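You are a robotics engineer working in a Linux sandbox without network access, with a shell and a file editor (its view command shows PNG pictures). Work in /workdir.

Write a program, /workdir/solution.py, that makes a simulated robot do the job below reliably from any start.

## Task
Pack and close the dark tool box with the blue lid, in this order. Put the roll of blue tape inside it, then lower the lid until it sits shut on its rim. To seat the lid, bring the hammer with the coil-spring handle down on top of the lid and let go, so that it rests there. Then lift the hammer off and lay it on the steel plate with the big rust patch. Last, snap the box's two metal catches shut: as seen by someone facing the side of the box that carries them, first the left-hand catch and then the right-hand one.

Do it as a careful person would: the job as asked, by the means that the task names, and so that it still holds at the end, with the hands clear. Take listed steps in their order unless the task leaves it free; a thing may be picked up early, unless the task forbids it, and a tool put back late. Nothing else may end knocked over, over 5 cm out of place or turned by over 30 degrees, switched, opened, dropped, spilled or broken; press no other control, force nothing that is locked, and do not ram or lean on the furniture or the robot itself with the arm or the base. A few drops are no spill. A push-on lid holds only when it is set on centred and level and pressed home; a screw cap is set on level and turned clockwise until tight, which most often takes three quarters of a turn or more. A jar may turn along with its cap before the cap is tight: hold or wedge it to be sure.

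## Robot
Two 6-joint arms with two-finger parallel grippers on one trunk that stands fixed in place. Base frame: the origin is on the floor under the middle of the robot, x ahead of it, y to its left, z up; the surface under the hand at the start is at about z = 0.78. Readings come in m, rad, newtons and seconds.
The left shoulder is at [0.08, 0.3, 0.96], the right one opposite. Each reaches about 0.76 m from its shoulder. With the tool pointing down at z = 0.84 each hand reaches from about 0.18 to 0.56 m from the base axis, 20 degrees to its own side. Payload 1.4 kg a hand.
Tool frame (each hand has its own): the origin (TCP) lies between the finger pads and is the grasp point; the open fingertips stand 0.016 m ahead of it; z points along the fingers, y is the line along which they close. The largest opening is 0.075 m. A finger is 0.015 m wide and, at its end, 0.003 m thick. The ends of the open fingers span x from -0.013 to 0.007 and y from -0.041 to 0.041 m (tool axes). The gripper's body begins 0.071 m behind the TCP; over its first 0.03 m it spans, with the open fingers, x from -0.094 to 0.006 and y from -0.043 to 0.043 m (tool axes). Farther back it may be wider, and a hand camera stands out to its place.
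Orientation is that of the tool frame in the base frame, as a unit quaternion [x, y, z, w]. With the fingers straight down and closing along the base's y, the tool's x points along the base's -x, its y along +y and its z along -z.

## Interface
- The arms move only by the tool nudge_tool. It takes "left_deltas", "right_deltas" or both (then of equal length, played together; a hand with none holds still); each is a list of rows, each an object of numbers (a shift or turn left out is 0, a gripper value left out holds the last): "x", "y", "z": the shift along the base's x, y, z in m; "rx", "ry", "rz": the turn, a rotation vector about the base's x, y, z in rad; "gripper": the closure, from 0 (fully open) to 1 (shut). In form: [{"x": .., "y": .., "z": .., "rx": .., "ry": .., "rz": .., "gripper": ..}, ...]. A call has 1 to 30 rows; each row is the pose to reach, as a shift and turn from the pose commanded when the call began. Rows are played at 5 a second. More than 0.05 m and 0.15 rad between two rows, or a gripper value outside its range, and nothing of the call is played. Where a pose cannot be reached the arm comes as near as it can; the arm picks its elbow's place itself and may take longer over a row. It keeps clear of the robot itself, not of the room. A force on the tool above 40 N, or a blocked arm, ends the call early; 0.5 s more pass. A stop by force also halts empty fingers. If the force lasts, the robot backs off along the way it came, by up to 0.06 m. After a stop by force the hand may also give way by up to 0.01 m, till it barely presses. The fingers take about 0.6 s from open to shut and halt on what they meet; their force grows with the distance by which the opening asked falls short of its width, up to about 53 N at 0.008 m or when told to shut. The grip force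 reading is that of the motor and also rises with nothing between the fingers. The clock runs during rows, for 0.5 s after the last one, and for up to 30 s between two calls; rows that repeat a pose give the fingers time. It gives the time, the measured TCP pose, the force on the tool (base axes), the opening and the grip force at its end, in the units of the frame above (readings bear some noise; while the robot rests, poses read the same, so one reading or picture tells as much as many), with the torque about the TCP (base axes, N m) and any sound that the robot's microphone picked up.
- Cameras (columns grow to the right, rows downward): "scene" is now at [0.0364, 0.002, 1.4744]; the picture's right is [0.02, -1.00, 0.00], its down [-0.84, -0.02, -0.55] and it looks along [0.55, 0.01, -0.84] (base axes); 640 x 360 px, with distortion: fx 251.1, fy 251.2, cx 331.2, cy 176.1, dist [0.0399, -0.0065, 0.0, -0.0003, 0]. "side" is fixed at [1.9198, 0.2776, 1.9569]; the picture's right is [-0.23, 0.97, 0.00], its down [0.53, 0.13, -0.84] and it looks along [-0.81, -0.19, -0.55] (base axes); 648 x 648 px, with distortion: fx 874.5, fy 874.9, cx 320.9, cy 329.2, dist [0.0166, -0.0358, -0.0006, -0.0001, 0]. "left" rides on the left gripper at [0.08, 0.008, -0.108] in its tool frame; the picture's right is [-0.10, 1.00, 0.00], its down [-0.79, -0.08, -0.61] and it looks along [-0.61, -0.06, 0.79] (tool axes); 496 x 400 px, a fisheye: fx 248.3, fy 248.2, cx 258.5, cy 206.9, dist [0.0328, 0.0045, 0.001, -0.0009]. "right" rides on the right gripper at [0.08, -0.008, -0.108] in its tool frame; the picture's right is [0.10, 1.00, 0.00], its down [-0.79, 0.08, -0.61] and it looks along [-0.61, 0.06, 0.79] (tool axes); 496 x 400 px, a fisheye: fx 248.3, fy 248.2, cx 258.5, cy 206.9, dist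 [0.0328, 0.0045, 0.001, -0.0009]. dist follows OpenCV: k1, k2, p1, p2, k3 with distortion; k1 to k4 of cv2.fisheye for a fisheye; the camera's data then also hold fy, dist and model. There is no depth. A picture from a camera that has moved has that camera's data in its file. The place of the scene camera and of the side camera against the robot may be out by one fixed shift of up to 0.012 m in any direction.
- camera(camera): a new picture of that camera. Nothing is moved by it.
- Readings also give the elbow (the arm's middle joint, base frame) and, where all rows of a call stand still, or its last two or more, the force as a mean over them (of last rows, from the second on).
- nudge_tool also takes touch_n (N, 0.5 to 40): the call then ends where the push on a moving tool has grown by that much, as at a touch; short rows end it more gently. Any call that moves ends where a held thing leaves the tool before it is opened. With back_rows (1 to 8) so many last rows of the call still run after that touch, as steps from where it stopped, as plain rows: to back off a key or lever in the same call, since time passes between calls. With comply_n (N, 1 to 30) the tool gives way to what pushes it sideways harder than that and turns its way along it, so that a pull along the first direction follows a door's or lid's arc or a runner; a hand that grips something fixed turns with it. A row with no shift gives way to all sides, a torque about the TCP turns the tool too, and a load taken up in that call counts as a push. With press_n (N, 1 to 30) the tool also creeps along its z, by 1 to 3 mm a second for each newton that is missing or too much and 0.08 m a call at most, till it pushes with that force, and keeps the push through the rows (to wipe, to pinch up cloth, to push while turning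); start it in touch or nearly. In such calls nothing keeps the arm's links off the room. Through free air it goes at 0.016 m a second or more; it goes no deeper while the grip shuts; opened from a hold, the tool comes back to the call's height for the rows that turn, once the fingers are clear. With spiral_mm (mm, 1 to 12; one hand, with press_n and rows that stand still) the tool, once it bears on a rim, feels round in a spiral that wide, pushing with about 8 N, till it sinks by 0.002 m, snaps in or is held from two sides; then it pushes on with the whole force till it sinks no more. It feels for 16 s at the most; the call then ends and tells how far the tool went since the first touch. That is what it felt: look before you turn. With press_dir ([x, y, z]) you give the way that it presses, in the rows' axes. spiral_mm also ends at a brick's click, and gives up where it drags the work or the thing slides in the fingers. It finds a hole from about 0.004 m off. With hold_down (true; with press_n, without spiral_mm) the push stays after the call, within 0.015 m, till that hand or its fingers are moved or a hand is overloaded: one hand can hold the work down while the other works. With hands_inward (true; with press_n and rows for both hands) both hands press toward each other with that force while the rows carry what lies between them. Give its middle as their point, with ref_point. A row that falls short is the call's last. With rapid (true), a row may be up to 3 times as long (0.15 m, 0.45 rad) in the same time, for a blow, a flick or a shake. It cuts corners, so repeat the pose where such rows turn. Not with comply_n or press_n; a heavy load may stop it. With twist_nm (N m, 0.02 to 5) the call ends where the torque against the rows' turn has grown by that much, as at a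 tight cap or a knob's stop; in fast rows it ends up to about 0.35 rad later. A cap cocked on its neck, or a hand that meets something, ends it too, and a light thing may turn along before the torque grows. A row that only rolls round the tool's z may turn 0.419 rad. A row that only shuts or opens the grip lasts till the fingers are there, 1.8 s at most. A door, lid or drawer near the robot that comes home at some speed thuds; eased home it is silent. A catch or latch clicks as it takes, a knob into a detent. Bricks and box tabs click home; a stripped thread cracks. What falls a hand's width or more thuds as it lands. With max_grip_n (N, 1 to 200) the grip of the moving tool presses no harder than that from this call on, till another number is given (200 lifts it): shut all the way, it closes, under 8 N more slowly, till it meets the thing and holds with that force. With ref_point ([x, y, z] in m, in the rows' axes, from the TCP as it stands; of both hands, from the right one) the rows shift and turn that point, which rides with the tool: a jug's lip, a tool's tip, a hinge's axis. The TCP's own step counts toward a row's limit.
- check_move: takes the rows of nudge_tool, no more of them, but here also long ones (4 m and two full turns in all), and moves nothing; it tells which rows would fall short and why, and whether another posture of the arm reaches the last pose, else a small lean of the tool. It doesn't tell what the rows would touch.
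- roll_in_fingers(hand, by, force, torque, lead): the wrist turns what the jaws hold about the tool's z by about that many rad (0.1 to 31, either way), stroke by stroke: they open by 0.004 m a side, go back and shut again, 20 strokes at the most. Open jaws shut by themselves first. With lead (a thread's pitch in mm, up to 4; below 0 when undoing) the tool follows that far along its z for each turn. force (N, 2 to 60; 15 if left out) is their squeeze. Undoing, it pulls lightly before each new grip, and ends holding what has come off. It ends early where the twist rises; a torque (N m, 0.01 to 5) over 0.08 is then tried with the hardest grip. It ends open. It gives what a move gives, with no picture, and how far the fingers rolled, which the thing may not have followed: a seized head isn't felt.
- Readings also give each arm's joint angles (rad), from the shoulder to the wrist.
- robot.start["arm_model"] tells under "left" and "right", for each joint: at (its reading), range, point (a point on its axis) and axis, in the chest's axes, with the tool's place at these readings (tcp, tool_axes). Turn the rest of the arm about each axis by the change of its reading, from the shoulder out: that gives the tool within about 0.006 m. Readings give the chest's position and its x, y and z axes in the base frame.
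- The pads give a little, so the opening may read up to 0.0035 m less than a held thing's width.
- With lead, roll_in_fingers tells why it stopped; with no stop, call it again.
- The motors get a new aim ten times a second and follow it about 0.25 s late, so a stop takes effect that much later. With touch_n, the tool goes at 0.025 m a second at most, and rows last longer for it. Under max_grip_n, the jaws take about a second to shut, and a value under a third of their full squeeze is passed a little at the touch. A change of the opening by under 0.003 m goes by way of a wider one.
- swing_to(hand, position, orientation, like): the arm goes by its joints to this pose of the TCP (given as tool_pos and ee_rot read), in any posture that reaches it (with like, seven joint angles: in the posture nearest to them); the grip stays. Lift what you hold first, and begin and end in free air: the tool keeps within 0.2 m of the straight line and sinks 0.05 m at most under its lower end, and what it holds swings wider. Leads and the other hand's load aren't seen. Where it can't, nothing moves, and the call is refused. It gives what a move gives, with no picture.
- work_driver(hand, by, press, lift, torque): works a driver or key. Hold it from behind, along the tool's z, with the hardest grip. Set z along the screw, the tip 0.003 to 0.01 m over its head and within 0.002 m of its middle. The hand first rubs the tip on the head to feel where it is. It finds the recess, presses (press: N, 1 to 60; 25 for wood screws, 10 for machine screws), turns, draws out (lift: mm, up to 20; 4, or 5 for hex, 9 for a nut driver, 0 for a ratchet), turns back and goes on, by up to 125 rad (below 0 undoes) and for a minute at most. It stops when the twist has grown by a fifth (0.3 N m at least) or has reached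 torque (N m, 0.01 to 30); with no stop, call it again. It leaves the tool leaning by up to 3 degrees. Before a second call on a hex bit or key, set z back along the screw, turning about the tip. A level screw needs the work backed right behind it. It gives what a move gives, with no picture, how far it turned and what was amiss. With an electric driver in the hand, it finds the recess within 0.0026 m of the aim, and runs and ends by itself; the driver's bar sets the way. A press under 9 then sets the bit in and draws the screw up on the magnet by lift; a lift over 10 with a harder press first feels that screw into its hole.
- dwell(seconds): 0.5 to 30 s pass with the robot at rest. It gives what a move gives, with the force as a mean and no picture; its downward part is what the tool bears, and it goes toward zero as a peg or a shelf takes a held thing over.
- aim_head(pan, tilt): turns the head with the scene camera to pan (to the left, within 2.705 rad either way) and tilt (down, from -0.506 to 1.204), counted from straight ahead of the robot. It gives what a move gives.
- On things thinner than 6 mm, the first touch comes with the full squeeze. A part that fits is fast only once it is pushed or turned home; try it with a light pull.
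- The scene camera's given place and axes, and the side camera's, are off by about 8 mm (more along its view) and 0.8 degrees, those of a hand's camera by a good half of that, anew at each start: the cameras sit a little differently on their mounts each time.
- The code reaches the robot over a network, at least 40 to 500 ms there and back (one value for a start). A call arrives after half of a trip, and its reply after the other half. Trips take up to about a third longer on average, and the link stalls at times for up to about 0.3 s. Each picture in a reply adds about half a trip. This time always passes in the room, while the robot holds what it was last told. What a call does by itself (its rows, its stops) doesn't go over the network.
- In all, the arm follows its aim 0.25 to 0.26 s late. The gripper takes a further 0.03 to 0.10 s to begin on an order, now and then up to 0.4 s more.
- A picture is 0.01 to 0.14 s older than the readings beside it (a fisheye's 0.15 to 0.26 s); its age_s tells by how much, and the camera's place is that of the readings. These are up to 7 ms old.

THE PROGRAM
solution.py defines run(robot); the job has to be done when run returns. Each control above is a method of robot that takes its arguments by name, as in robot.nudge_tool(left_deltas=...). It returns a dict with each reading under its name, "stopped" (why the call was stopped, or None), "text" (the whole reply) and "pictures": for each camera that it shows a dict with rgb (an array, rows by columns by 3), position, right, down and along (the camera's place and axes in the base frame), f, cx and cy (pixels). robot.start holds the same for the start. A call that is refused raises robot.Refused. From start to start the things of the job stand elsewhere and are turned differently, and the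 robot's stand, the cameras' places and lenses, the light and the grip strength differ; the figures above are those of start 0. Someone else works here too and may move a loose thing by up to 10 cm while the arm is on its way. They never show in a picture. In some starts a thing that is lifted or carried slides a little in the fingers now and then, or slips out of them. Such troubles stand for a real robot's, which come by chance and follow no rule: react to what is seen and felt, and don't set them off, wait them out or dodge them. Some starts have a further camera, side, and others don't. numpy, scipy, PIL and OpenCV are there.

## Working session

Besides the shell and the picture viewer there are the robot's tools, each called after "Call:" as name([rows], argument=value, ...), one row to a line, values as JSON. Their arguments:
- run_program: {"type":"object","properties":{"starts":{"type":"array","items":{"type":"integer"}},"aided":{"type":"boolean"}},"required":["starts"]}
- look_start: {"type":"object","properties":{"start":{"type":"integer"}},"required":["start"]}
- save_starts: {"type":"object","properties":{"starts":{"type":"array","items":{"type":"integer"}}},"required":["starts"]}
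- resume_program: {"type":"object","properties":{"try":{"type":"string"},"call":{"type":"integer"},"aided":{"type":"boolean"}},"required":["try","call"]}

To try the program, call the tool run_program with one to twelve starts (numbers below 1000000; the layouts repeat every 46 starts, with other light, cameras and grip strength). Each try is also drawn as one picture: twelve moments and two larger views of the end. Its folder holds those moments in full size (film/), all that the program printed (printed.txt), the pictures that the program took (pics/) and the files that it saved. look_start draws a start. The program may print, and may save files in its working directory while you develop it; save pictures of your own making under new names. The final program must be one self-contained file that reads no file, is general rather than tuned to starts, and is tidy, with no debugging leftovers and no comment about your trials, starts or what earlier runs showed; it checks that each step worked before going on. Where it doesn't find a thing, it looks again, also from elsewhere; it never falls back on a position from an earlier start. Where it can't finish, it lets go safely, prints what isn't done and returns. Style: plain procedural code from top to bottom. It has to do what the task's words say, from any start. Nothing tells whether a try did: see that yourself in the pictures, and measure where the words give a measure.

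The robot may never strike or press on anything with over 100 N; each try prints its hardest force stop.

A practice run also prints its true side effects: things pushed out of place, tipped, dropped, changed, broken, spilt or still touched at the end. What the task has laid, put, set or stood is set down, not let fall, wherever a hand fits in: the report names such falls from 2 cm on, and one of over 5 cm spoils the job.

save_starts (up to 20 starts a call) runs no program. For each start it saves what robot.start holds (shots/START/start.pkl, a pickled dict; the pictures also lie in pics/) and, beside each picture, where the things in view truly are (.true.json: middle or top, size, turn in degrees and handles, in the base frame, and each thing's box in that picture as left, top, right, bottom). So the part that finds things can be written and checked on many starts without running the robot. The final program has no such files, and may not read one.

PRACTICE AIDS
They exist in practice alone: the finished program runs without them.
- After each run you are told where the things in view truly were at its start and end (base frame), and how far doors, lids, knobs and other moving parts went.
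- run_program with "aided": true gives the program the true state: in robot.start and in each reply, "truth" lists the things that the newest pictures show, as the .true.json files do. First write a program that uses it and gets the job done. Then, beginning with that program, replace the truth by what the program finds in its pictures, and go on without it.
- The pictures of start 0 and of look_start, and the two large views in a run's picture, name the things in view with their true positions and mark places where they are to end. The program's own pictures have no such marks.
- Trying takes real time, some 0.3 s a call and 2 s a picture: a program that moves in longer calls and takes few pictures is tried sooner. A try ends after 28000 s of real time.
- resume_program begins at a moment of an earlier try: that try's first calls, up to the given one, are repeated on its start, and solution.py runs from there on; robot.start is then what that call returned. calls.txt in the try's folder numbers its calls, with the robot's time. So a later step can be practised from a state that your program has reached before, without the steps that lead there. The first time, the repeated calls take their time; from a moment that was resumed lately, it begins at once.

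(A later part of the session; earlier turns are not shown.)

```bash
cd /workdir && cat dev/src/30_pictures.py dev/src/35_things.py
```

```text
# ---------------------------------------------------------------- pictures

def project(pic, points):
    """Pixels of points in the base frame; what lies too far off the axis is put outside the picture."""
    local = (points - pic["position"]) @ np.stack([pic["right"], pic["down"], pic["along"]], -1)
    x, y, z = local[..., 0], local[..., 1], local[..., 2]
    k, off = pic["dist"], np.hypot(x, y) + 1e-9
    if pic["model"] == "fisheye":
        angle = np.minimum(np.arctan2(off, z), 1.7)
        sq = angle * angle
        radius = angle * (1 + sq * (k[0] + sq * (k[1] + sq * (k[2] + sq * k[3]))))
    else:
        slope = np.minimum(off / np.maximum(z, 1e-6), 2.6)
        sq = slope * slope
        radius = slope * (1 + sq * (k[0] + sq * (k[1] + sq * k[4])))
    return np.stack([pic["cx"] + pic["f"] * radius * x / off, pic["cy"] + pic["fy"] * radius * y / off], -1)


def sample(image, pixels):
    """Values of an image at pixels of any shape; 0 outside."""
    grid = pixels.reshape(-1, pixels.shape[-2], 2).astype(np.float32)
    return cv2.remap(image, grid, None, cv2.INTER_LINEAR).reshape(pixels.shape[:-1] + image.shape[2:])


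def cover(pic, mask, centres, radii):
    """Blank the hull of some balls out of a mask."""
    ray = unit(centres - pic["position"])
    across = unit(np.cross(ray, pic["down"] + 0.01))
    angle = np.linspace(0, 2 * np.pi, 10, endpoint=False)[:, None, None]
    rim = centres + radii[:, None] * (np.cos(angle) * across + np.sin(angle) * np.cross(ray, across))
    ahead = ray @ pic["along"] > 0.1
    if ahead.any():
        cv2.fillConvexPoly(mask, cv2.convexHull(project(pic, rim[:, ahead]).reshape(-1, 2).astype(np.int32)), 0)


def prepare(w, name, pic):
    """Add to a picture its cues (log of brightness, blueness, redness) and the mask of what the robot leaves free."""
    pic = dict(pic, name=name, pivot=tool_pose(w, name)[0] if name in HANDS else pic["position"])
    rgb = pic["rgb"].astype(np.float32)
    free = np.full(rgb.shape[:2], 1, np.uint8)
    if pic["model"] == "fisheye":
        rows, cols = np.indices(free.shape)
        free[np.hypot(cols - pic["cx"], rows - pic["cy"]) > 1.06 * pic["f"]] = 0
    for hand in HANDS:
        centres, radii = arm_balls(hand, joints_now(w, hand), tool_balls(opening_now(w, hand)))
        if hand == name:
            tcp, rot = tool_pose(w, hand)
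            half = opening_now(w, hand) / 2
            finger = np.array([[x, half + y, z] for x, y, z in FINGER_CORNERS])
            body = np.array([[x, y, z] for x in (0.006, -0.09) for y in (-0.046, 0.046) for z in (-0.064, -0.16)])
            for part in (finger, finger * [1, -1, 1], body):
                cover(pic, free, tcp + part @ rot.T, np.full(len(part), 0.0045))
        else:
            for group in (range(25), range(25, 28), [23, 28, 29, 30], [30, 31, 32, 33], [31, 37, 38, 39]):
                cover(pic, free, centres[group], radii[group] + 0.008)
    if name == "scene":
        cover(pic, free, STAND + STAND_HALF * np.array(list(itertools.product((-1, 1), repeat=3))), np.full(8, 0.015))
    red, green, blue = np.log(cv2.GaussianBlur(rgb, (0, 0), 0.8) + 6).transpose(2, 0, 1)
    pic["cues"] = np.dstack([np.log(rgb.mean(2) + 6), blue - red, red - green])
    pic["free"] = free.astype(np.float32)
    return pic


def look(w, name):
    return prepare(w, name, w["robot"].camera(camera=name)["pictures"][name])


def slab(half, rings, corner):
    """Vertices of a rounded rectangular solid; rings lists (height, inset)."""
    angles = np.radians(np.arange(0, 360, 90)[:, None] + [0, 45, 90])
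    signs = np.array([[1, 1], [-1, 1], [-1, -1], [1, -1]])[:, None]
    return np.vstack([np.c_[(signs * (half - inset - corner) + corner * stack(np.cos(angles), np.sin(angles)))
                            .reshape(-1, 2), np.full(12, height)] for height, inset in rings])


def hidden(eye, points, vertices):
    """Which points lie behind a convex solid, seen from the eye."""
    planes = ConvexHull(vertices).equations
    start = planes[:, :3] @ eye + planes[:, 3] + 0.001
    rate = (points - eye) @ planes[:, :3].T
    cross = -start / np.where(np.abs(rate) < 1e-9, 1e-9, rate)
    enter = np.where(rate < 0, cross, 0).max(-1)
    leave = np.where(rate >= 0, cross, 1).min(-1)
    return enter < np.minimum(leave, 0.99)


def strew(eye, starts, ends, middle, contrast, step):
    """Points along lines, a set angle apart from the eye. Rows: point, outward direction, expected outward contrast."""
    rows = [np.zeros((0, 9))]
    for a, b in zip(starts, ends):
        outward = unit(np.cross(a - eye, b - eye))
        outward = outward * np.sign(outward @ (a - middle))
        count = round(length(unit(a - eye) - unit(b - eye)) / step)
        points = a + (np.arange(count)[:, None] + 0.5) / max(count, 1) * (b - a)
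        rows.append(np.c_[points, np.tile(np.r_[outward, contrast], (count, 1))])
    return np.vstack(rows)


def outline(eye, vertices, contrast, step):
    """Edge rows round a convex solid as the eye sees it."""
    hull = ConvexHull(vertices)
    facing = hull.equations[:, :3] @ eye + hull.equations[:, 3] > 0
    face, corner = np.nonzero(facing[:, None] & ~facing[hull.neighbors])
    starts, ends = (vertices[hull.simplices[face, (corner + k) % 3]] for k in (1, 2))
    return strew(eye, starts, ends, vertices.mean(0), contrast, step)


def visible(eye, edges, solids):
    for vertices in solids:
        edges = edges[~hidden(eye, edges[:, :3], vertices)]
    return edges


def place_in_view(pic, pose, points, change):
    """Pixels of a thing's points when its pose (x, y, yaw) and the camera's (height, turn) are changed."""
    rot = Rotation.from_rotvec(-change[:, 4:]).as_matrix()
    origin = pose[:3] + change[:, :3] * [1, 1, -1] - pic["pivot"]
    own = points @ np.swapaxes(rot @ turn(2, pose[3] + change[:, 3]), -1, -2)
    return project(pic, own + (apply(rot, origin) + pic["pivot"])[:, None])


def fit_edges(pic, pose, edges_of, shift, twist, blurs=(4, 2, 1.1)):
    """Fit a thing's edges to a picture, letting the camera be somewhat off too.

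    shift and twist tell how well the pose is known. Gives the pose, its share of edges that are met, and the change.
    From a hand's camera the pose is the one that the hand must aim for, so its height takes up the hand's own error.
    """
    lean = 0.045 if pic["name"] in HANDS else 0.01
    doubt = np.array([shift, shift, 0.006, twist, lean, lean, lean])
    change, reach, score = np.zeros(7), 2.5 * doubt, 0.0
    for blur in blurs:
        seen = pose + change[:4] * [1, 1, -1, 1]
        eye = pic["pivot"] + Rotation.from_rotvec(change[4:]).apply(pic["position"] - pic["pivot"])
        edges = edges_of(to_own(seen, eye), 5 / pic["f"])
        here = place_in_view(pic, pose, edges[:, :3], change[None])[0]
        normal = unit(place_in_view(pic, pose, edges[:, :3] + 0.001 * edges[:, 3:6], change[None])[0] - here)
        keep = sample(pic["free"], here) > 0.9
        if keep.sum() < 15:
            return pose, 0.0, change
        edges, normal = edges[keep], normal[keep]
        weight = cv2.GaussianBlur(pic["free"], (0, 0), blur)[..., None] + 1e-3
        smooth = cv2.GaussianBlur(pic["cues"][..., :2] * pic["free"][..., None], (0, 0), blur) / weight
        slopes = np.dstack([np.gradient(smooth, axis=1), np.gradient(smooth, axis=0)])
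        slopes = (slopes * 2.5 * blur * pic["free"][..., None]).astype(np.float32)
        mix = np.c_[normal[:, :1] * edges[:, 6:8], normal[:, 1:] * edges[:, 6:8]]

        def support(changes):
            step = np.einsum("nki,ki->nk", sample(slopes, place_in_view(pic, pose, edges[:, :3], changes)), mix)
            step = np.maximum(step, -edges[:, 8] * step)
            return step / np.sqrt(step * step + 0.3 ** 2)

        def cost(changes):
            return -support(changes).sum(-1) * 150 / max(len(edges), 100) + 0.5 * np.sum((changes / doubt) ** 2, -1)

        change = minimise(cost, change - reach, change + reach, 50, 40, guess=change)[0]
        reach = np.minimum(reach, [0.015, 0.015, 0.008, 0.06, 0.04, 0.04, 0.04])
        score = float(np.mean(support(change[None]) > 0.35))
    found = pose + change[:4] * [1, 1, -1 if pic["name"] in HANDS else 0, 1]
    return found, score, change


def from_above(pic, pose, radius, pitch):
    """The cues and the free mask in a level plane round a pose. Columns run along its x, rows along its y."""
    ticks = np.arange(-radius, radius, pitch)
    points = to_base(pose, stack(ticks[None], ticks[:, None], 0))
    pixels = project(pic, points)
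    return sample(pic["cues"], pixels), sample(pic["free"], pixels), points


def scan(pic, middle, radius, yaws, maps_of, judge, pitch=0.003):
    """Try each place within a radius of a point, and each yaw, for a flat thing. Gives the best pose and its rating.

    maps_of turns cues seen from above into maps. judge rates all places at once from the means of these maps over
    rectangles of the thing's own frame; a mean is NaN where too little of its rectangle is seen.
    """
    span = radius + 0.15
    cues, free, points = from_above(pic, np.r_[middle, 0], span, pitch)
    layers = np.dstack([maps_of(cues, free, pitch) * free[..., None], free]).astype(np.float32)
    size, rim = len(free), round(0.15 / pitch)
    offsets = (np.arange(rim, size - rim) - span / pitch) * pitch
    inside = np.hypot(offsets[None], offsets[:, None]) <= radius
    best = (None, -1.0)
    for yaw in yaws:
        spin = cv2.getRotationMatrix2D((span / pitch, span / pitch), np.degrees(yaw), 1)
        sums = cv2.integral(cv2.warpAffine(layers, spin, (size, size)), sdepth=cv2.CV_32F).transpose(2, 0, 1)

        def mean(index, *rectangle):
            left, right, low, high = (np.round(np.array(rectangle) / pitch + 0.5).astype(int) + rim)
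            count = len(offsets)

            def total(table):
                band = table[high:high + count] - table[low:low + count]
                return band[:, right:right + count] - band[:, left:left + count]

            seen = total(sums[-1])
            return total(sums[index]) / np.where(seen > 0.4 * (right - left) * (high - low), seen, np.nan)

        rating = np.where(inside, np.nan_to_num(judge(mean), nan=-1), -1)
        row, column = np.unravel_index(rating.argmax(), rating.shape)
        if rating[row, column] > best[1]:
            best = (np.r_[to_base(np.r_[middle, yaw], stack(offsets[column], offsets[row], 0)), yaw], rating[row, column])
    return best


def against_surroundings(cues, free, pitch):
    """The cues less their median over some 7 cm."""
    filled = np.where(free[..., None] > 0.5, cues, np.median(cues[free > 0.5], 0) if free.max() > 0.5 else 0)
    coded = np.clip((filled - [2, -2, -2]) * 60, 0, 255).astype(np.uint8)
    return (coded.astype(np.float32) - cv2.medianBlur(coded, 2 * round(0.035 / pitch) + 1)) / 60


def vote(value, scale):
    """From -1 to 1, and 0 where nothing is seen."""
    return np.nan_to_num(np.clip(value / scale, -1, 1))


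# ---------------------------------------------------------------- the box in a picture

def body_solid():
    return slab(BOX_HALF, [(0.0, 0.003), (0.005, 0.0), (BOX_HEIGHT, 0.0)], 0.012)


def lid_solid(angle):
    rings = [(0.0, 0.0), (LID_HEIGHT - LID_BEVEL, 0.0), (LID_HEIGHT, LID_BEVEL)]
    return on_lid(angle, slab(BOX_HALF, rings, 0.012) + [0, -HINGE[1], 0])


def bar_solid(angle):
    return on_lid(angle, BAR + slab(BAR_HALF, [(-0.0045, 0.004), (0.0, 0.0), (0.0045, 0.004)], 0.002))


def catch_solid(side, raised):
    flap = slab(np.array([CATCH_WIDTH, CATCH_LENGTH]) / 2, [(-0.006, 0), (-0.001, 0)], 0.001) + [0, CATCH_LENGTH / 2, 0]
    return CATCH_PIVOTS[side] + flap @ turn(0, raised).T


def box_edges(eye, step, lid):
    """The box's edges: its dark body against brighter things, its blue lid against less blue ones, the grey bar."""
    body, top = body_solid(), lid_solid(lid)
    bar = outline(eye, bar_solid(lid), [0, 1, 0], step / 2)
    parts = [visible(eye, outline(eye, body, [1, 0, 0.5], step), [top]),
             visible(eye, outline(eye, top, [0, -1, -1], step), [body]),
             visible(eye, outline(eye, top, [0.7, 0, 1], 2 * step), [body]),
             visible(eye, bar[np.abs(bar[:, 0]) < BAR_HALF[0] - 0.008], [body, top])]
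    if lid < 0.1:
        ring = top[:12]
        seam = strew(eye, ring, np.roll(ring, 1, 0), top.mean(0), [0, -1, -1], step)
        parts.append(visible(eye, seam, [top, body - [0, 0, 0.002]]))
    return np.vstack(parts)


def fit_box(pic, pose, lid, shift=0.02, twist=0.04):
    return fit_edges(pic, pose, lambda eye, step: box_edges(eye, step, lid), shift, twist)


def bench_colour(pic):
    cues, free, _ = from_above(pic, np.array([0.55, 0, BENCH, 0]), 0.4, 0.01)
    seen = cues[free > 0.5] if free.max() > 0.5 else cues[0]
    return np.median(seen[seen[:, 0] >= np.percentile(seen[:, 0], 60)], 0)


def spot_box(pic, lids):
    """The pose of the box and the angle of its lid (within a range) whose outlines hold the most of dark and of blue."""
    bright, blue, _ = (cv2.resize(pic["cues"], None, fx=0.25, fy=0.25, interpolation=cv2.INTER_AREA) - bench_colour(pic)).transpose(2, 0, 1)
    free = cv2.resize(pic["free"], None, fx=0.25, fy=0.25, interpolation=cv2.INTER_AREA)
    like_lid = np.tanh((blue - 0.17) / 0.07) * free
    like_body = np.minimum(np.tanh((-bright - 0.5) / 0.15), np.tanh((0.2 - np.abs(blue - 0.06)) / 0.07)) * free
    worth = np.stack([0 * free, 0.6 * like_body, like_lid]).reshape(3, -1)
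    cells, body, top = np.arange(free.size), body_solid()[12:], lid_solid(0.0) - HINGE

    def cost(rows):
        poses = stack(rows[:, 0], rows[:, 1], BENCH, rows[:, 2])[:, None]
        solids = [to_base(poses, body - [0, 0, 0]), to_base(poses, on_lid(rows[:, 3:], top))]
        costs = []
        for shapes in zip(*((project(pic, solid) * 4 - 6).astype(np.int32) for solid in solids)):
            labels = np.zeros(free.shape, np.uint8)
            for label, shape in enumerate(shapes, 1):
                cv2.fillConvexPoly(labels, cv2.convexHull(shape), label, shift=4)
            costs.append(-worth[labels.ravel(), cells].sum())
        return np.array(costs)

    x, y, yaw, lid = minimise(cost, [0.3, -0.5, -0.7, lids[0]], [0.85, 0.3, 0.7, lids[1]], 40, 35)[0]
    return np.array([x, y, BENCH, yaw]), lid


# ---------------------------------------------------------------- tape, hammer and plate in a picture

def ring(radius, height, count=24):
    angle = np.linspace(0, 2 * np.pi, count, endpoint=False)
    return stack(radius * np.cos(angle), radius * np.sin(angle), height)


def tape_edges(eye, step):
    """The blue roll against the bench, and its blue top against its cardboard core."""
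    core = ring(TAPE_CORE, TAPE_HEIGHT)
    return np.vstack([outline(eye, np.vstack([ring(TAPE_OUTER, 0), ring(TAPE_OUTER, TAPE_HEIGHT)]), [0, -1, 0], step),
                      strew(eye, core, np.roll(core, 1, 0), core.mean(0), [0, 1, 0], step)])


def spot_tape(pic, middle, radius):
    """The roll: a blue ring round a middle that isn't blue, with little blue around."""
    def maps_of(cues, free, pitch):
        return cues[..., 1:2]

    def judge(mean):
        hole, votes = mean(0, -0.02, 0.02, -0.02, 0.02), []
        for x, y, _ in ring(1, 0, 12):
            def spot(at):
                return mean(0, at * x - 0.004, at * x + 0.004, at * y - 0.004, at * y + 0.004)
            blue = spot(0.049)
            votes.append(vote(np.minimum(blue - spot(0.029), blue - hole), 0.5) + vote(blue - spot(0.078), 0.5))
        return np.mean(votes, 0) / 2

    pose, rating = scan(pic, middle + TAPE_HEIGHT * Z, radius, [0.0], maps_of, judge)
    return (None if pose is None else pose - [0, 0, TAPE_HEIGHT, 0]), rating


def hammer_solids():
    """Shaft, coil and head."""
    def rod(stations, radii):
        return np.vstack([ring(radius, at, 10)[:, [2, 0, 1]] for at, radius in zip(stations, radii)])

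    def lying(points):
        return points + (SHAFT_HEIGHT + (BALANCE_AT - points[:, :1]) * HAMMER_SLOPE) * Z

    head = rod(np.array([-1, -0.55, 0.55, 1]) * HEAD_HALF, np.array([0.25, 1, 1, 0.25]) * HEAD_RADIUS)[:, [1, 0, 2]]
    return (lying(rod([COIL_TO, HEAD_AT], [SHAFT_RADIUS] * 2)),
            lying(rod([COIL_FROM, COIL_FROM + 0.04, COIL_TO - 0.04, COIL_TO], np.array([0.7, 1, 1, 0.7]) * COIL_RADIUS)),
            lying(head + HEAD_AT * X))


def hammer_edges(eye, step):
    shaft, coil, head = hammer_solids()
    sides = outline(eye, shaft, [1, 0, 1], step / 2)
    return np.vstack([visible(eye, sides[np.abs(sides[:, 3]) < 0.5], [coil, head]),
                      outline(eye, coil, [1, 0, 0], step), visible(eye, outline(eye, head, [1, -1, 1], step), [shaft])])


def spot_hammer(pic, middle, radius, yaws):
    """The hammer: a thin dark shaft, a thicker coil in line with it at one end, and a head across the other."""
    def maps_of(cues, free, pitch):
        apart = against_surroundings(cues, free, pitch)
        return np.dstack([-apart[..., 0], np.minimum(np.abs(apart[..., 0]) + 2 * np.abs(apart[..., 1]), 0.7)])

    def judge(mean):
        def stripe(index, start, end, half, gap):
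            sides = np.fmax(mean(index, start, end, gap, gap + 0.008), mean(index, start, end, -gap - 0.008, -gap))
            return mean(index, start, end, -half, half) - sides

        shaft = sum(vote(stripe(0, at, at + 0.036, 0.004, 0.01), 0.4) for at in (0.002, 0.04, 0.078)) / 3
        coil = sum(vote(stripe(1, at, at + 0.04, 0.012, 0.02), 0.25) for at in (-0.135, -0.095, -0.055)) / 3
        head = sum(vote(mean(1, 0.126, 0.14, at, at + 0.036)
                        - np.fmax(mean(1, 0.1, 0.112, at, at + 0.036), mean(1, 0.146, 0.149, at, at + 0.036)), 0.25)
                   for at in (-0.05, 0.014)) / 2
        return (shaft + coil + head + np.minimum(np.minimum(shaft, coil), head)) / 4

    pose, rating = scan(pic, middle + SHAFT_HEIGHT * Z, radius, yaws, maps_of, judge)
    return (None if pose is None else pose - [0, 0, SHAFT_HEIGHT, 0]), rating


def plate_edges(eye, step):
    return outline(eye, slab(PLATE_HALF, [(0, 0), (PLATE_HEIGHT, 0)], 0.002), [1.5, 0, 0], step)


def spot_plate(pic, middle, radius):
    """The plate: a broad red-brown patch within a grey border."""
    def maps_of(cues, free, pitch):
        return np.dstack([cues[..., 2] - 0.5 * cues[..., 1], cues[..., 0]])

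    def judge(mean):
        long, wide = PLATE_HALF
        borders = [(long - 0.012, long - 0.002, -wide, wide), (0.002 - long, 0.012 - long, -wide, wide),
                   (-long, long, wide - 0.01, wide - 0.002), (-long, long, 0.002 - wide, 0.01 - wide)]
        beyond = [(long + 0.003, long + 0.015, -wide, wide), (-long - 0.015, -long - 0.003, -wide, wide),
                  (-long, long, wide + 0.003, wide + 0.015), (-long, long, -wide - 0.015, -wide - 0.003)]
        rust = [mean(0, x, x + 0.045, y, y + 0.03) for x in (-0.045, 0) for y in (-0.03, 0)]
        patch = np.mean([vote(part - mean(0, *border), 0.5) for part in rust for border in borders], 0)
        rim = np.mean([vote(mean(1, *outer) - mean(1, *inner), 0.5) for inner, outer in zip(borders, beyond)], 0)
        return 0.7 * patch + 0.3 * rim

    pose, rating = scan(pic, middle + PLATE_HEIGHT * Z, radius, np.radians(np.arange(0, 180, 7.5)), maps_of, judge, 0.004)
    return (None if pose is None else pose - [0, 0, PLATE_HEIGHT, 0]), rating
```

```bash
cd /workdir && cat dev/src/50_motion.py dev/src/60_plans.py
```

```text
# ---------------------------------------------------------------- keeping clear

def block(pose, middle, half, rot=np.eye(3)):
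    """An obstacle given in a thing's own frame, as (centre, axes, half size) in the base frame."""
    return to_base(pose, np.asarray(middle, float)), turn(2, pose[3]) @ rot, np.asarray(half, float)


def box_blocks(w, lid):
    """The box with its lid at an angle (None leaves the lid out), hollow while it is open, and its catches."""
    pose, (long, wide), high = w["box"], BOX_HALF + 0.002, BOX_HEIGHT / 2
    if lid is not None and lid > 1.0:
        blocks = [block(pose, [side * (long - 0.002), 0, high], [0.002, wide, high]) for side in (-1, 1)]
        blocks += [block(pose, [0, side * (wide - 0.002), high], [long, 0.002, high]) for side in (-1, 1)]
    else:
        blocks = [block(pose, [0, 0, high], [long, wide, high])]
    if lid is not None:
        blocks.append(block(pose, on_lid(lid, [0, 0.106, LID_HEIGHT / 2]), [long, wide, LID_HEIGHT / 2], turn(0, lid)))
        blocks.append(block(pose, on_lid(lid, BAR - [0, 0, 0.005]), [0.082, 0.01, 0.011], turn(0, lid)))
    for side in w["open catches"]:
        blocks.append(block(pose, CATCH_PIVOTS[side] + [0, 0.02, -0.002], [CATCH_WIDTH / 2, 0.026, 0.006]))
    return blocks


def hammer_blocks(pose):
    return [block(pose, [0, 0, COIL_RADIUS], [0.142, COIL_RADIUS, COIL_RADIUS]),
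            block(pose, [HEAD_AT, 0, HEAD_RADIUS], [HEAD_RADIUS, HEAD_HALF, HEAD_RADIUS])]


def obstacles(w, without=()):
    """All that the arms must keep clear of, but for the bench top."""
    blocks = [block(np.zeros(4), STAND, STAND_HALF), block(np.zeros(4), [-0.04, 0, 1.2], [0.03, 0.03, 0.35])]
    if "box" not in without:
        blocks += box_blocks(w, w["lid"])
    if w.get("tape") is not None and "tape" not in without:
        blocks.append(block(w["tape"], [0, 0, TAPE_HEIGHT / 2], [0.05, 0.05, TAPE_HEIGHT / 2]))
    if w.get("hammer") is not None and "hammer" not in without:
        blocks += hammer_blocks(w["hammer"])
    return blocks


def distance_to(blocks, points):
    """Signed distance from points to the nearest block."""
    flat = np.ascontiguousarray(points.reshape(-1, 3).T, np.float32)
    nearest = np.full(flat.shape[1], 9, np.float32)
    for centre, axes, half in blocks:
        out = np.abs(axes.T.astype(np.float32) @ flat - (centre @ axes).astype(np.float32)[:, None])
        out -= half.astype(np.float32)[:, None]
        beyond = excess(out)
        nearest = np.minimum(nearest, np.sqrt((beyond * beyond).sum(0)) + np.minimum(out.max(0), 0))
    return nearest.reshape(points.shape[:-1])


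def room(hand, q, balls, blocks, floor=BENCH):
    """The free distance round each ball of an arm."""
    centres, radii = arm_balls(hand, q, balls)
    return np.minimum(distance_to(blocks, centres), centres[..., 2] - floor) - radii


def joint_strain(q, slack=0.06):
    return np.sum(excess(JOINT_LOW + slack - q) + excess(q - JOINT_HIGH + slack), -1)


def awkwardness(hand, tcp, rot, balls, blocks):
    """About 0 where the arm takes a pose with reach and room to spare, and over 1 where that is in doubt.

    The nearer a part is to the fingertips, the better its place is known and the less room it needs. Height above the
    bench is welcome too, for what else may lie there.
    """
    q, spare = joint_angles(hand, tcp, rot)
    centres, radii = arm_balls(hand, q, balls)
    height = centres[..., 2] - BENCH - radii
    free = np.minimum(distance_to(blocks, centres) - radii, height)
    back = np.r_[length(balls[:, :3]), np.full(12, 0.17)]
    lacking = np.max(np.clip(0.2 * back - 0.012, -0.01, 0.022) * np.where(back < 0.16, 0.8, 1) - free, -1)
    body = back > 0.06
    return (100 * excess(lacking) + 12 * joint_strain(q) + 100 * excess(0.01 - spare)
            + 0.3 * np.exp(-excess(free[..., body].min(-1)) / 0.02) + 0.3 * np.exp(-excess(height[..., body].min(-1)) / 0.03)
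            + 0.3 * np.exp(-excess(spare) / 0.02))


def plan_path(hand, start, goal, balls, blocks):
    """A smooth way in joint angles that stays clear of the obstacles and above the clutter on the bench."""
    t = (1 - np.cos(np.linspace(0, np.pi, 28)))[:, None] / 2
    ends = room(hand, np.array([start, goal]), balls, blocks, BENCH + 0.025)

    def curve(bends, t):
        first, second = bends[:, None, :6], bends[:, None, 6:]
        return start + t * (goal - start) + 6.75 * t * (1 - t) * ((1 - t) * first + t * second)

    def lack(q):
        tcp = arm_frames(hand, q)["tcp"]
        wanted = np.minimum(ends[0] - 0.003 + 0.2 * length(tcp - tcp[:, :1])[..., None],
                            ends[1] - 0.003 + 0.2 * length(tcp - tcp[:, -1:])[..., None])
        short = np.minimum(wanted, 0.03) - room(hand, q, balls, blocks, BENCH + 0.025)
        allowed = np.maximum(joint_strain(start, 0.03), joint_strain(goal, 0.03))
        straight = excess(min(start[2], goal[2], 0.5) - q[..., 2])
        return excess(short.max(-1)) + 0.1 * (excess(joint_strain(q, 0.03) - allowed) + straight)

    def cost(bends):
        q = curve(bends, t)
        short = lack(q)
        return length(np.diff(q, axis=1) * [2, 2, 1.5, 1, 1, 0.7]).sum(-1) + 200 * short.max(-1) + 15 * short.sum(-1)

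    bends = np.zeros(12)
    for width in (0.45, 1.0):
        if lack(curve(bends[None], t)).max() > (0.002 if width < 1 else 0.008):
            bends = minimise(cost, np.full(12, -width), np.full(12, width), 50, 50, 300, guess=bends)[0]
    if lack(curve(bends[None], t)).max() > 0.02:
        raise Unfinished("no clear way for the %s hand" % hand)
    return curve(bends[None], np.linspace(0, 1, 120)[:, None])[0]


# ---------------------------------------------------------------- moving

def nudge(w, hand, rows, **options):
    w["reading"] = w["robot"].nudge_tool(**{hand + "_deltas": rows}, **options)
    return w["reading"]["stopped"]


def follow(w, hand, tcps, rots, speed=0.2, **options):
    """Play a path of tool poses that begins where the hand is, easing in and out. Gives the reason for a stop, if any."""
    turns = Rotation.from_matrix(rots[1:] @ np.swapaxes(rots[:-1], 1, 2))
    pace = np.maximum(length(np.diff(tcps, axis=0)) / (speed / 5), turns.magnitude() / min(speed * 0.6, 0.125))
    ticks = np.r_[0, np.cumsum(pace + 1e-9)]
    steps = np.ones(int(ticks[-1]) + 3)
    steps[[0, -1]] = 0.4
    where = np.interp(np.cumsum(steps) / steps.sum() * ticks[-1], ticks, np.arange(len(ticks)))
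    index = np.minimum(where.astype(int), len(tcps) - 2)
    part = (where - index)[:, None]
    points = tcps[index] + part * (tcps[index + 1] - tcps[index])
    poses = Rotation.from_rotvec(part * turns[index].as_rotvec()) * Rotation.from_matrix(rots[index])
    origin, facing = tcps[0], Rotation.from_matrix(rots[0])
    for chunk in np.array_split(np.arange(len(points)), (len(points) + 23) // 24):
        deltas = np.c_[points[chunk] - origin, (poses[chunk] * facing.inv()).as_rotvec()]
        stopped = nudge(w, hand, [dict(zip(("x", "y", "z", "rx", "ry", "rz"), row)) for row in deltas.tolist()], **options)
        if stopped:
            return stopped
        origin, facing = points[chunk[-1]], poses[chunk[-1]]
    return None


def slide(w, hand, tcp, rot=None, speed=0.1, **options):
    """Move the tool in a straight line."""
    here, facing = tool_pose(w, hand)
    return follow(w, hand, np.array([here, tcp]), np.array([facing, facing if rot is None else rot]), speed, **options)


def grip(w, hand, opening, **options):
    """Move the fingers to an opening and give the one that they reach."""
    nudge(w, hand, [{"gripper": float(np.clip(1 - opening / FULL_OPENING, 0, 1))}], **options)
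    return opening_now(w, hand)


def travel(w, hand, goal, load=np.zeros((0, 4)), without=(), speed=0.22):
    """Take an arm to joint angles by a clear way. Gives the reason for a stop, if any."""
    balls = np.vstack([tool_balls(opening_now(w, hand)), load])
    goal = np.clip(goal, JOINT_LOW + 0.02, JOINT_HIGH - 0.02)
    f = arm_frames(hand, plan_path(hand, joints_now(w, hand), goal, balls, obstacles(w, without)))
    return follow(w, hand, f["tcp"], f["rot"], speed)


def go(w, hand, tcp, rot, **options):
    return travel(w, hand, joint_angles(hand, tcp, rot)[0], **options)


def park(w, hand):
    """Draw an arm back to its own side, high above the bench and out of the head camera's way."""
    goal = np.array([0.95 if hand == "left" else -0.95, -0.25, 1.9, 1.05, 0.0, 0.0])
    if np.abs(joints_now(w, hand) - goal).max() > 0.1:
        travel(w, hand, goal)



def press(w, hand, direction, force, seconds):
    """Creep along a direction until the tool pushes with a force."""
    return nudge(w, hand, [{}] * round(5 * seconds), press_n=force, press_dir=list(direction))


# ---------------------------------------------------------------- choosing grips and places

def astride(heading, pitch, tilt):
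    """The tool with its fingers on either side of a level bar: pitched towards the bar's heading, tilted about it."""
    return turn(2, heading) @ turn(0, tilt) @ turn(1, -pitch) @ DOWN


def hold_of(name, choice):
    """The tool's place and axes in a loose thing's own frame, with the fingertips down on what the thing lies on.

    The choice for the tape holds side, pitch and heading; for the hammer it holds side, pitch, tilt and place.
    """
    side = np.where(choice[..., 0] < 0, -1, 1)
    if name == "tape":
        rot = astride(choice[..., 2], choice[..., 1], 0.0)
        return side[..., None] * (TAPE_OUTER + TAPE_INNER) / 2 * rot[..., 1] + 0.017 * Z, rot
    rot = astride(np.where(side < 0, np.pi, 0), choice[..., 1], choice[..., 2])
    return stack(choice[..., 3], 0, SHAFT_HEIGHT) - (0.005 + 0.006 * np.abs(choice[..., 2:3])) * rot[..., 2], rot


def tool_at(pose, hold):
    return to_base(pose, hold[0]), turn(2, pose[..., 3]) @ hold[1]


def backed_off(tcp, rot, by):
    """The way in and out: along the fingers, but steeper."""
    return tcp + by * unit(Z - rot[..., 2])


def visit_cost(hand, pose, hold, blocks, opening):
    """How awkward it is to come to a hold on a thing at a pose."""
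    tcp, rot = tool_at(pose, hold)
    tcps = np.array([backed_off(tcp, rot, by) for by in (0.0, STANDOFF)])
    return awkwardness(hand, tcps, rot[None], tool_balls(opening), blocks).max(0)


def hammer_hold_cost(choice):
    """Near the point of balance, with the camera clear of the coil or the head, and little tilt."""
    point, rot = hold_of("hammer", choice)
    camera = point + apply(rot, CAMERA)
    gap = distance_to(hammer_blocks(np.zeros(4)), camera) - 0.022
    return 100 * excess(0.012 - gap) + 0.3 * ((choice[:, 3] - BALANCE_AT) / 0.025) ** 2 + 1.5 * choice[:, 2] ** 2 + 0.2 * choice[:, 1] ** 2


def plan_tape(w):
    """The hand, its grip on the wall of the roll, and the roll's place in the box."""
    blocks = obstacles(w, ["tape"])
    walls = [(centre, axes, half + 0.005) for centre, axes, half in box_blocks(w, w["lid"])]

    def place(rows):
        return stack(rows[..., 3], rows[..., 4], BOX_FLOOR, rows[..., 5] - rows[..., 2])

    def cost(rows):
        hold = hold_of("tape", rows)
        tcp, rot = tool_at(in_box(w["box"], place(rows)), hold)
        way = tcp + np.array([0, 0.06, BOX_HEIGHT])[:, None, None] * Z
        return (visit_cost(hand, w["tape"], hold, blocks, 0.05) + 0.2 * rows[:, 1] ** 2 + 5 * np.abs(rows[:, 4])
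                + awkwardness(hand, way, rot[None], tool_balls(0.036), walls).max(0))

    plans = []
    for hand, side in itertools.product(HANDS, (-1, 1)):
        row, value = minimise(cost, [side, -0.45, -3.6, -0.12, -0.025, -2.4], [side, 0.8, 3.6, 0.1, 0.025, 2.4], 60, 60, 1800)
        plans.append((value, hand, hold_of("tape", row), place(row), row))
    return min(plans, key=lambda plan: plan[0])


def in_box(box, pose):
    """A pose in the box's frame, in the base frame."""
    return np.concatenate([to_base(box, pose[..., :3]), box[3] + pose[..., 3:]], -1)


def unsteadiness(pose):
    """0 where the hammer, at a pose in the box's frame, has head and coil well on the lid and keeps off the bar."""
    def beyond(points, margin):
        own = to_base(pose[:, None], np.array(points, float))[..., :2]
        return excess(np.abs(own) - (BOX_HALF - margin)).sum((1, 2))

    parts = np.r_[stack(np.linspace(COIL_FROM, HEAD_AT, 10), 0, 0), stack(HEAD_AT, np.linspace(-HEAD_HALF, HEAD_HALF, 5), 0)]
    gap = distance_to([(np.zeros(3), np.eye(3), np.array([0.083, BAR_HALF[1], 1]))], to_base(pose[:, None], parts))
    return (100 * beyond([[HEAD_AT, 0, 0], [-0.04, 0, 0]], 0.022) + 100 * excess(0.032 - gap.min(1))
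            + 3 * beyond([[COIL_FROM, 0, 0], [HEAD_AT, -0.04, 0], [HEAD_AT, 0.04, 0]], 0.01))


def plan_seating(w):
    """The left hand's grip on the hammer and the hammer's place on the lid, where the right hand can take it over."""
    blocks, top = obstacles(w, ["hammer"]), BOX_HEIGHT + LID_HEIGHT

    def place(rows):
        """The rows give the hammer's point of balance."""
        yaw = rows[..., 10]
        return stack(rows[..., 8] - BALANCE_AT * np.cos(yaw), rows[..., 9] - BALANCE_AT * np.sin(yaw), top, yaw)

    def leaning(rows):
        return hold_of("hammer", rows[..., :4] + stack(0, 0, rows[..., 11], 0))

    def cost(rows):
        goal = in_box(w["box"], place(rows))
        return (visit_cost("left", w["hammer"], hold_of("hammer", rows[:, :4]), blocks, 0.04)
                + visit_cost("left", goal, leaning(rows), blocks, 0.025) + 2 * np.abs(rows[:, 11])
                + visit_cost("right", goal, hold_of("hammer", rows[:, 4:8]), blocks, 0.04) + unsteadiness(place(rows))
                + hammer_hold_cost(rows[:, :4]) + hammer_hold_cost(rows[:, 4:8]))

    plans = [minimise(cost, HOLD_LOW * 2 + [-0.18, -0.08, yaw - 0.9, -0.3], HOLD_HIGH * 2 + [0.0, 0.08, yaw + 0.9, 0.3], 50, 80, 1200)
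             for yaw in np.radians([0, 90, 180, 270])]
    row, value = min(plans, key=lambda plan: plan[1])
    return value, "left", hold_of("hammer", row), place(row), row


def lid_grip(box, angle, choice):
    """The tool's pose on the lid's bar. A choice holds the place along it, pitch, and tilt when open, ajar and shut."""
    shares = [np.interp(angle, [0, 0.7, LID_AJAR, LID_OPEN], knots) for knots in ([0, 0, 0, 1], [0, 0, 1, 0], [1, 0, 0, 0])]
    tcp = to_base(box, on_lid(angle, BAR + stack(choice[..., 0], 0, 0)))
    return tcp, astride(box[3], choice[..., 1], angle + choice[..., 2:] @ shares)


def plan_lid(w):
    """The right hand's grip on the bar, for the whole way down."""
    balls, others = tool_balls(0.045)[16:], obstacles(w, ["box"])
    stations = [(w["lid"], STANDOFF), (w["lid"], 0), (LID_AJAR, 0), (1.05, 0), (0.7, 0), (0.35, 0), (0, 0)]

    def cost(choices):
        costs = []
        for angle, back in stations:
            tcp, rot = lid_grip(w["box"], angle, choices)
            costs.append(awkwardness("right", tcp - back * rot[..., 2], rot, balls, box_blocks(w, angle) + others))
        return np.max(costs, 0) + np.mean(costs, 0) + choices[:, 2:] ** 2 @ [0.8, 5, 2]

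    return minimise(cost, [-0.045, 0, -0.8, -0.4, -0.1], [0.03, 0.85, 0.1, 0.2, 0.8], 40, 35, 300)


def catch_push(box, side, raised, choice):
    """The tool's pose with a fingertip behind a catch that is raised by an angle.

    A choice holds the fingertip's y in the tool, its place along the catch, and heading, dip and roll at first and last.
    """
    share = np.clip((raised - CATCH_START) / (np.pi / 2 - CATCH_START), 0, 1)
    heading, dip, roll = (choice[..., 2:5] + share * choice[..., 5:8]).T
    rot = turn(2, box[3] + heading) @ turn(1, dip - np.pi / 2) @ DOWN @ turn(2, roll)
    tip = CATCH_PIVOTS[side] + stack(choice[..., 1], 0, 0) + apply(turn(0, raised), np.array([0, 0.032, -0.011]))
    return to_base(box, tip) - apply(rot, stack(-0.002, choice[..., 0], 0.011)), rot


def plan_catch(w, side):
    """How the left hand flips a catch up: with shut fingers, or with one open finger where it must keep off the wall."""
    before = obstacles(w)
    after = obstacles({**w, "open catches": [other for other in w["open catches"] if other != side]})
    stations = [(CATCH_START, STANDOFF, before), (CATCH_START, 0, before), (0.4, 0, after), (1.4, 0, after)]

    def cost(choices):
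        costs = []
        for raised, back, blocks in stations:
            tcp, rot = catch_push(w["box"], side, raised, choices)
            costs.append(awkwardness("left", tcp - back * rot[..., 2], rot, tool_balls(2 * abs(finger)), blocks))
        steep = np.arctan2(np.tan(choices[:, 3]), -np.sin(choices[:, 2]))
        return (np.max(costs, 0) + 2 * excess(steep - 0.45) + 0.3 * (1 + np.sin(choices[:, 2])) + 20 * np.abs(choices[:, 1])
                + 0.5 * np.sum(choices[:, 5:] ** 2, -1) + 10 * abs(finger))

    plans = []
    for finger in (0.0, 0.036, -0.036):
        if not plans or plans[0][1] > 0.9:
            low, high = [finger, -0.012, -1.7, -0.1, -2.0, -0.3, -0.3, -0.8], [finger, 0.0, 0.0, 0.7, 2.0, 0.3, 0.3, 0.8]
            plans.append(minimise(cost, low, high, 50, 60, 1200))
    return min(plans, key=lambda plan: plan[1])
```

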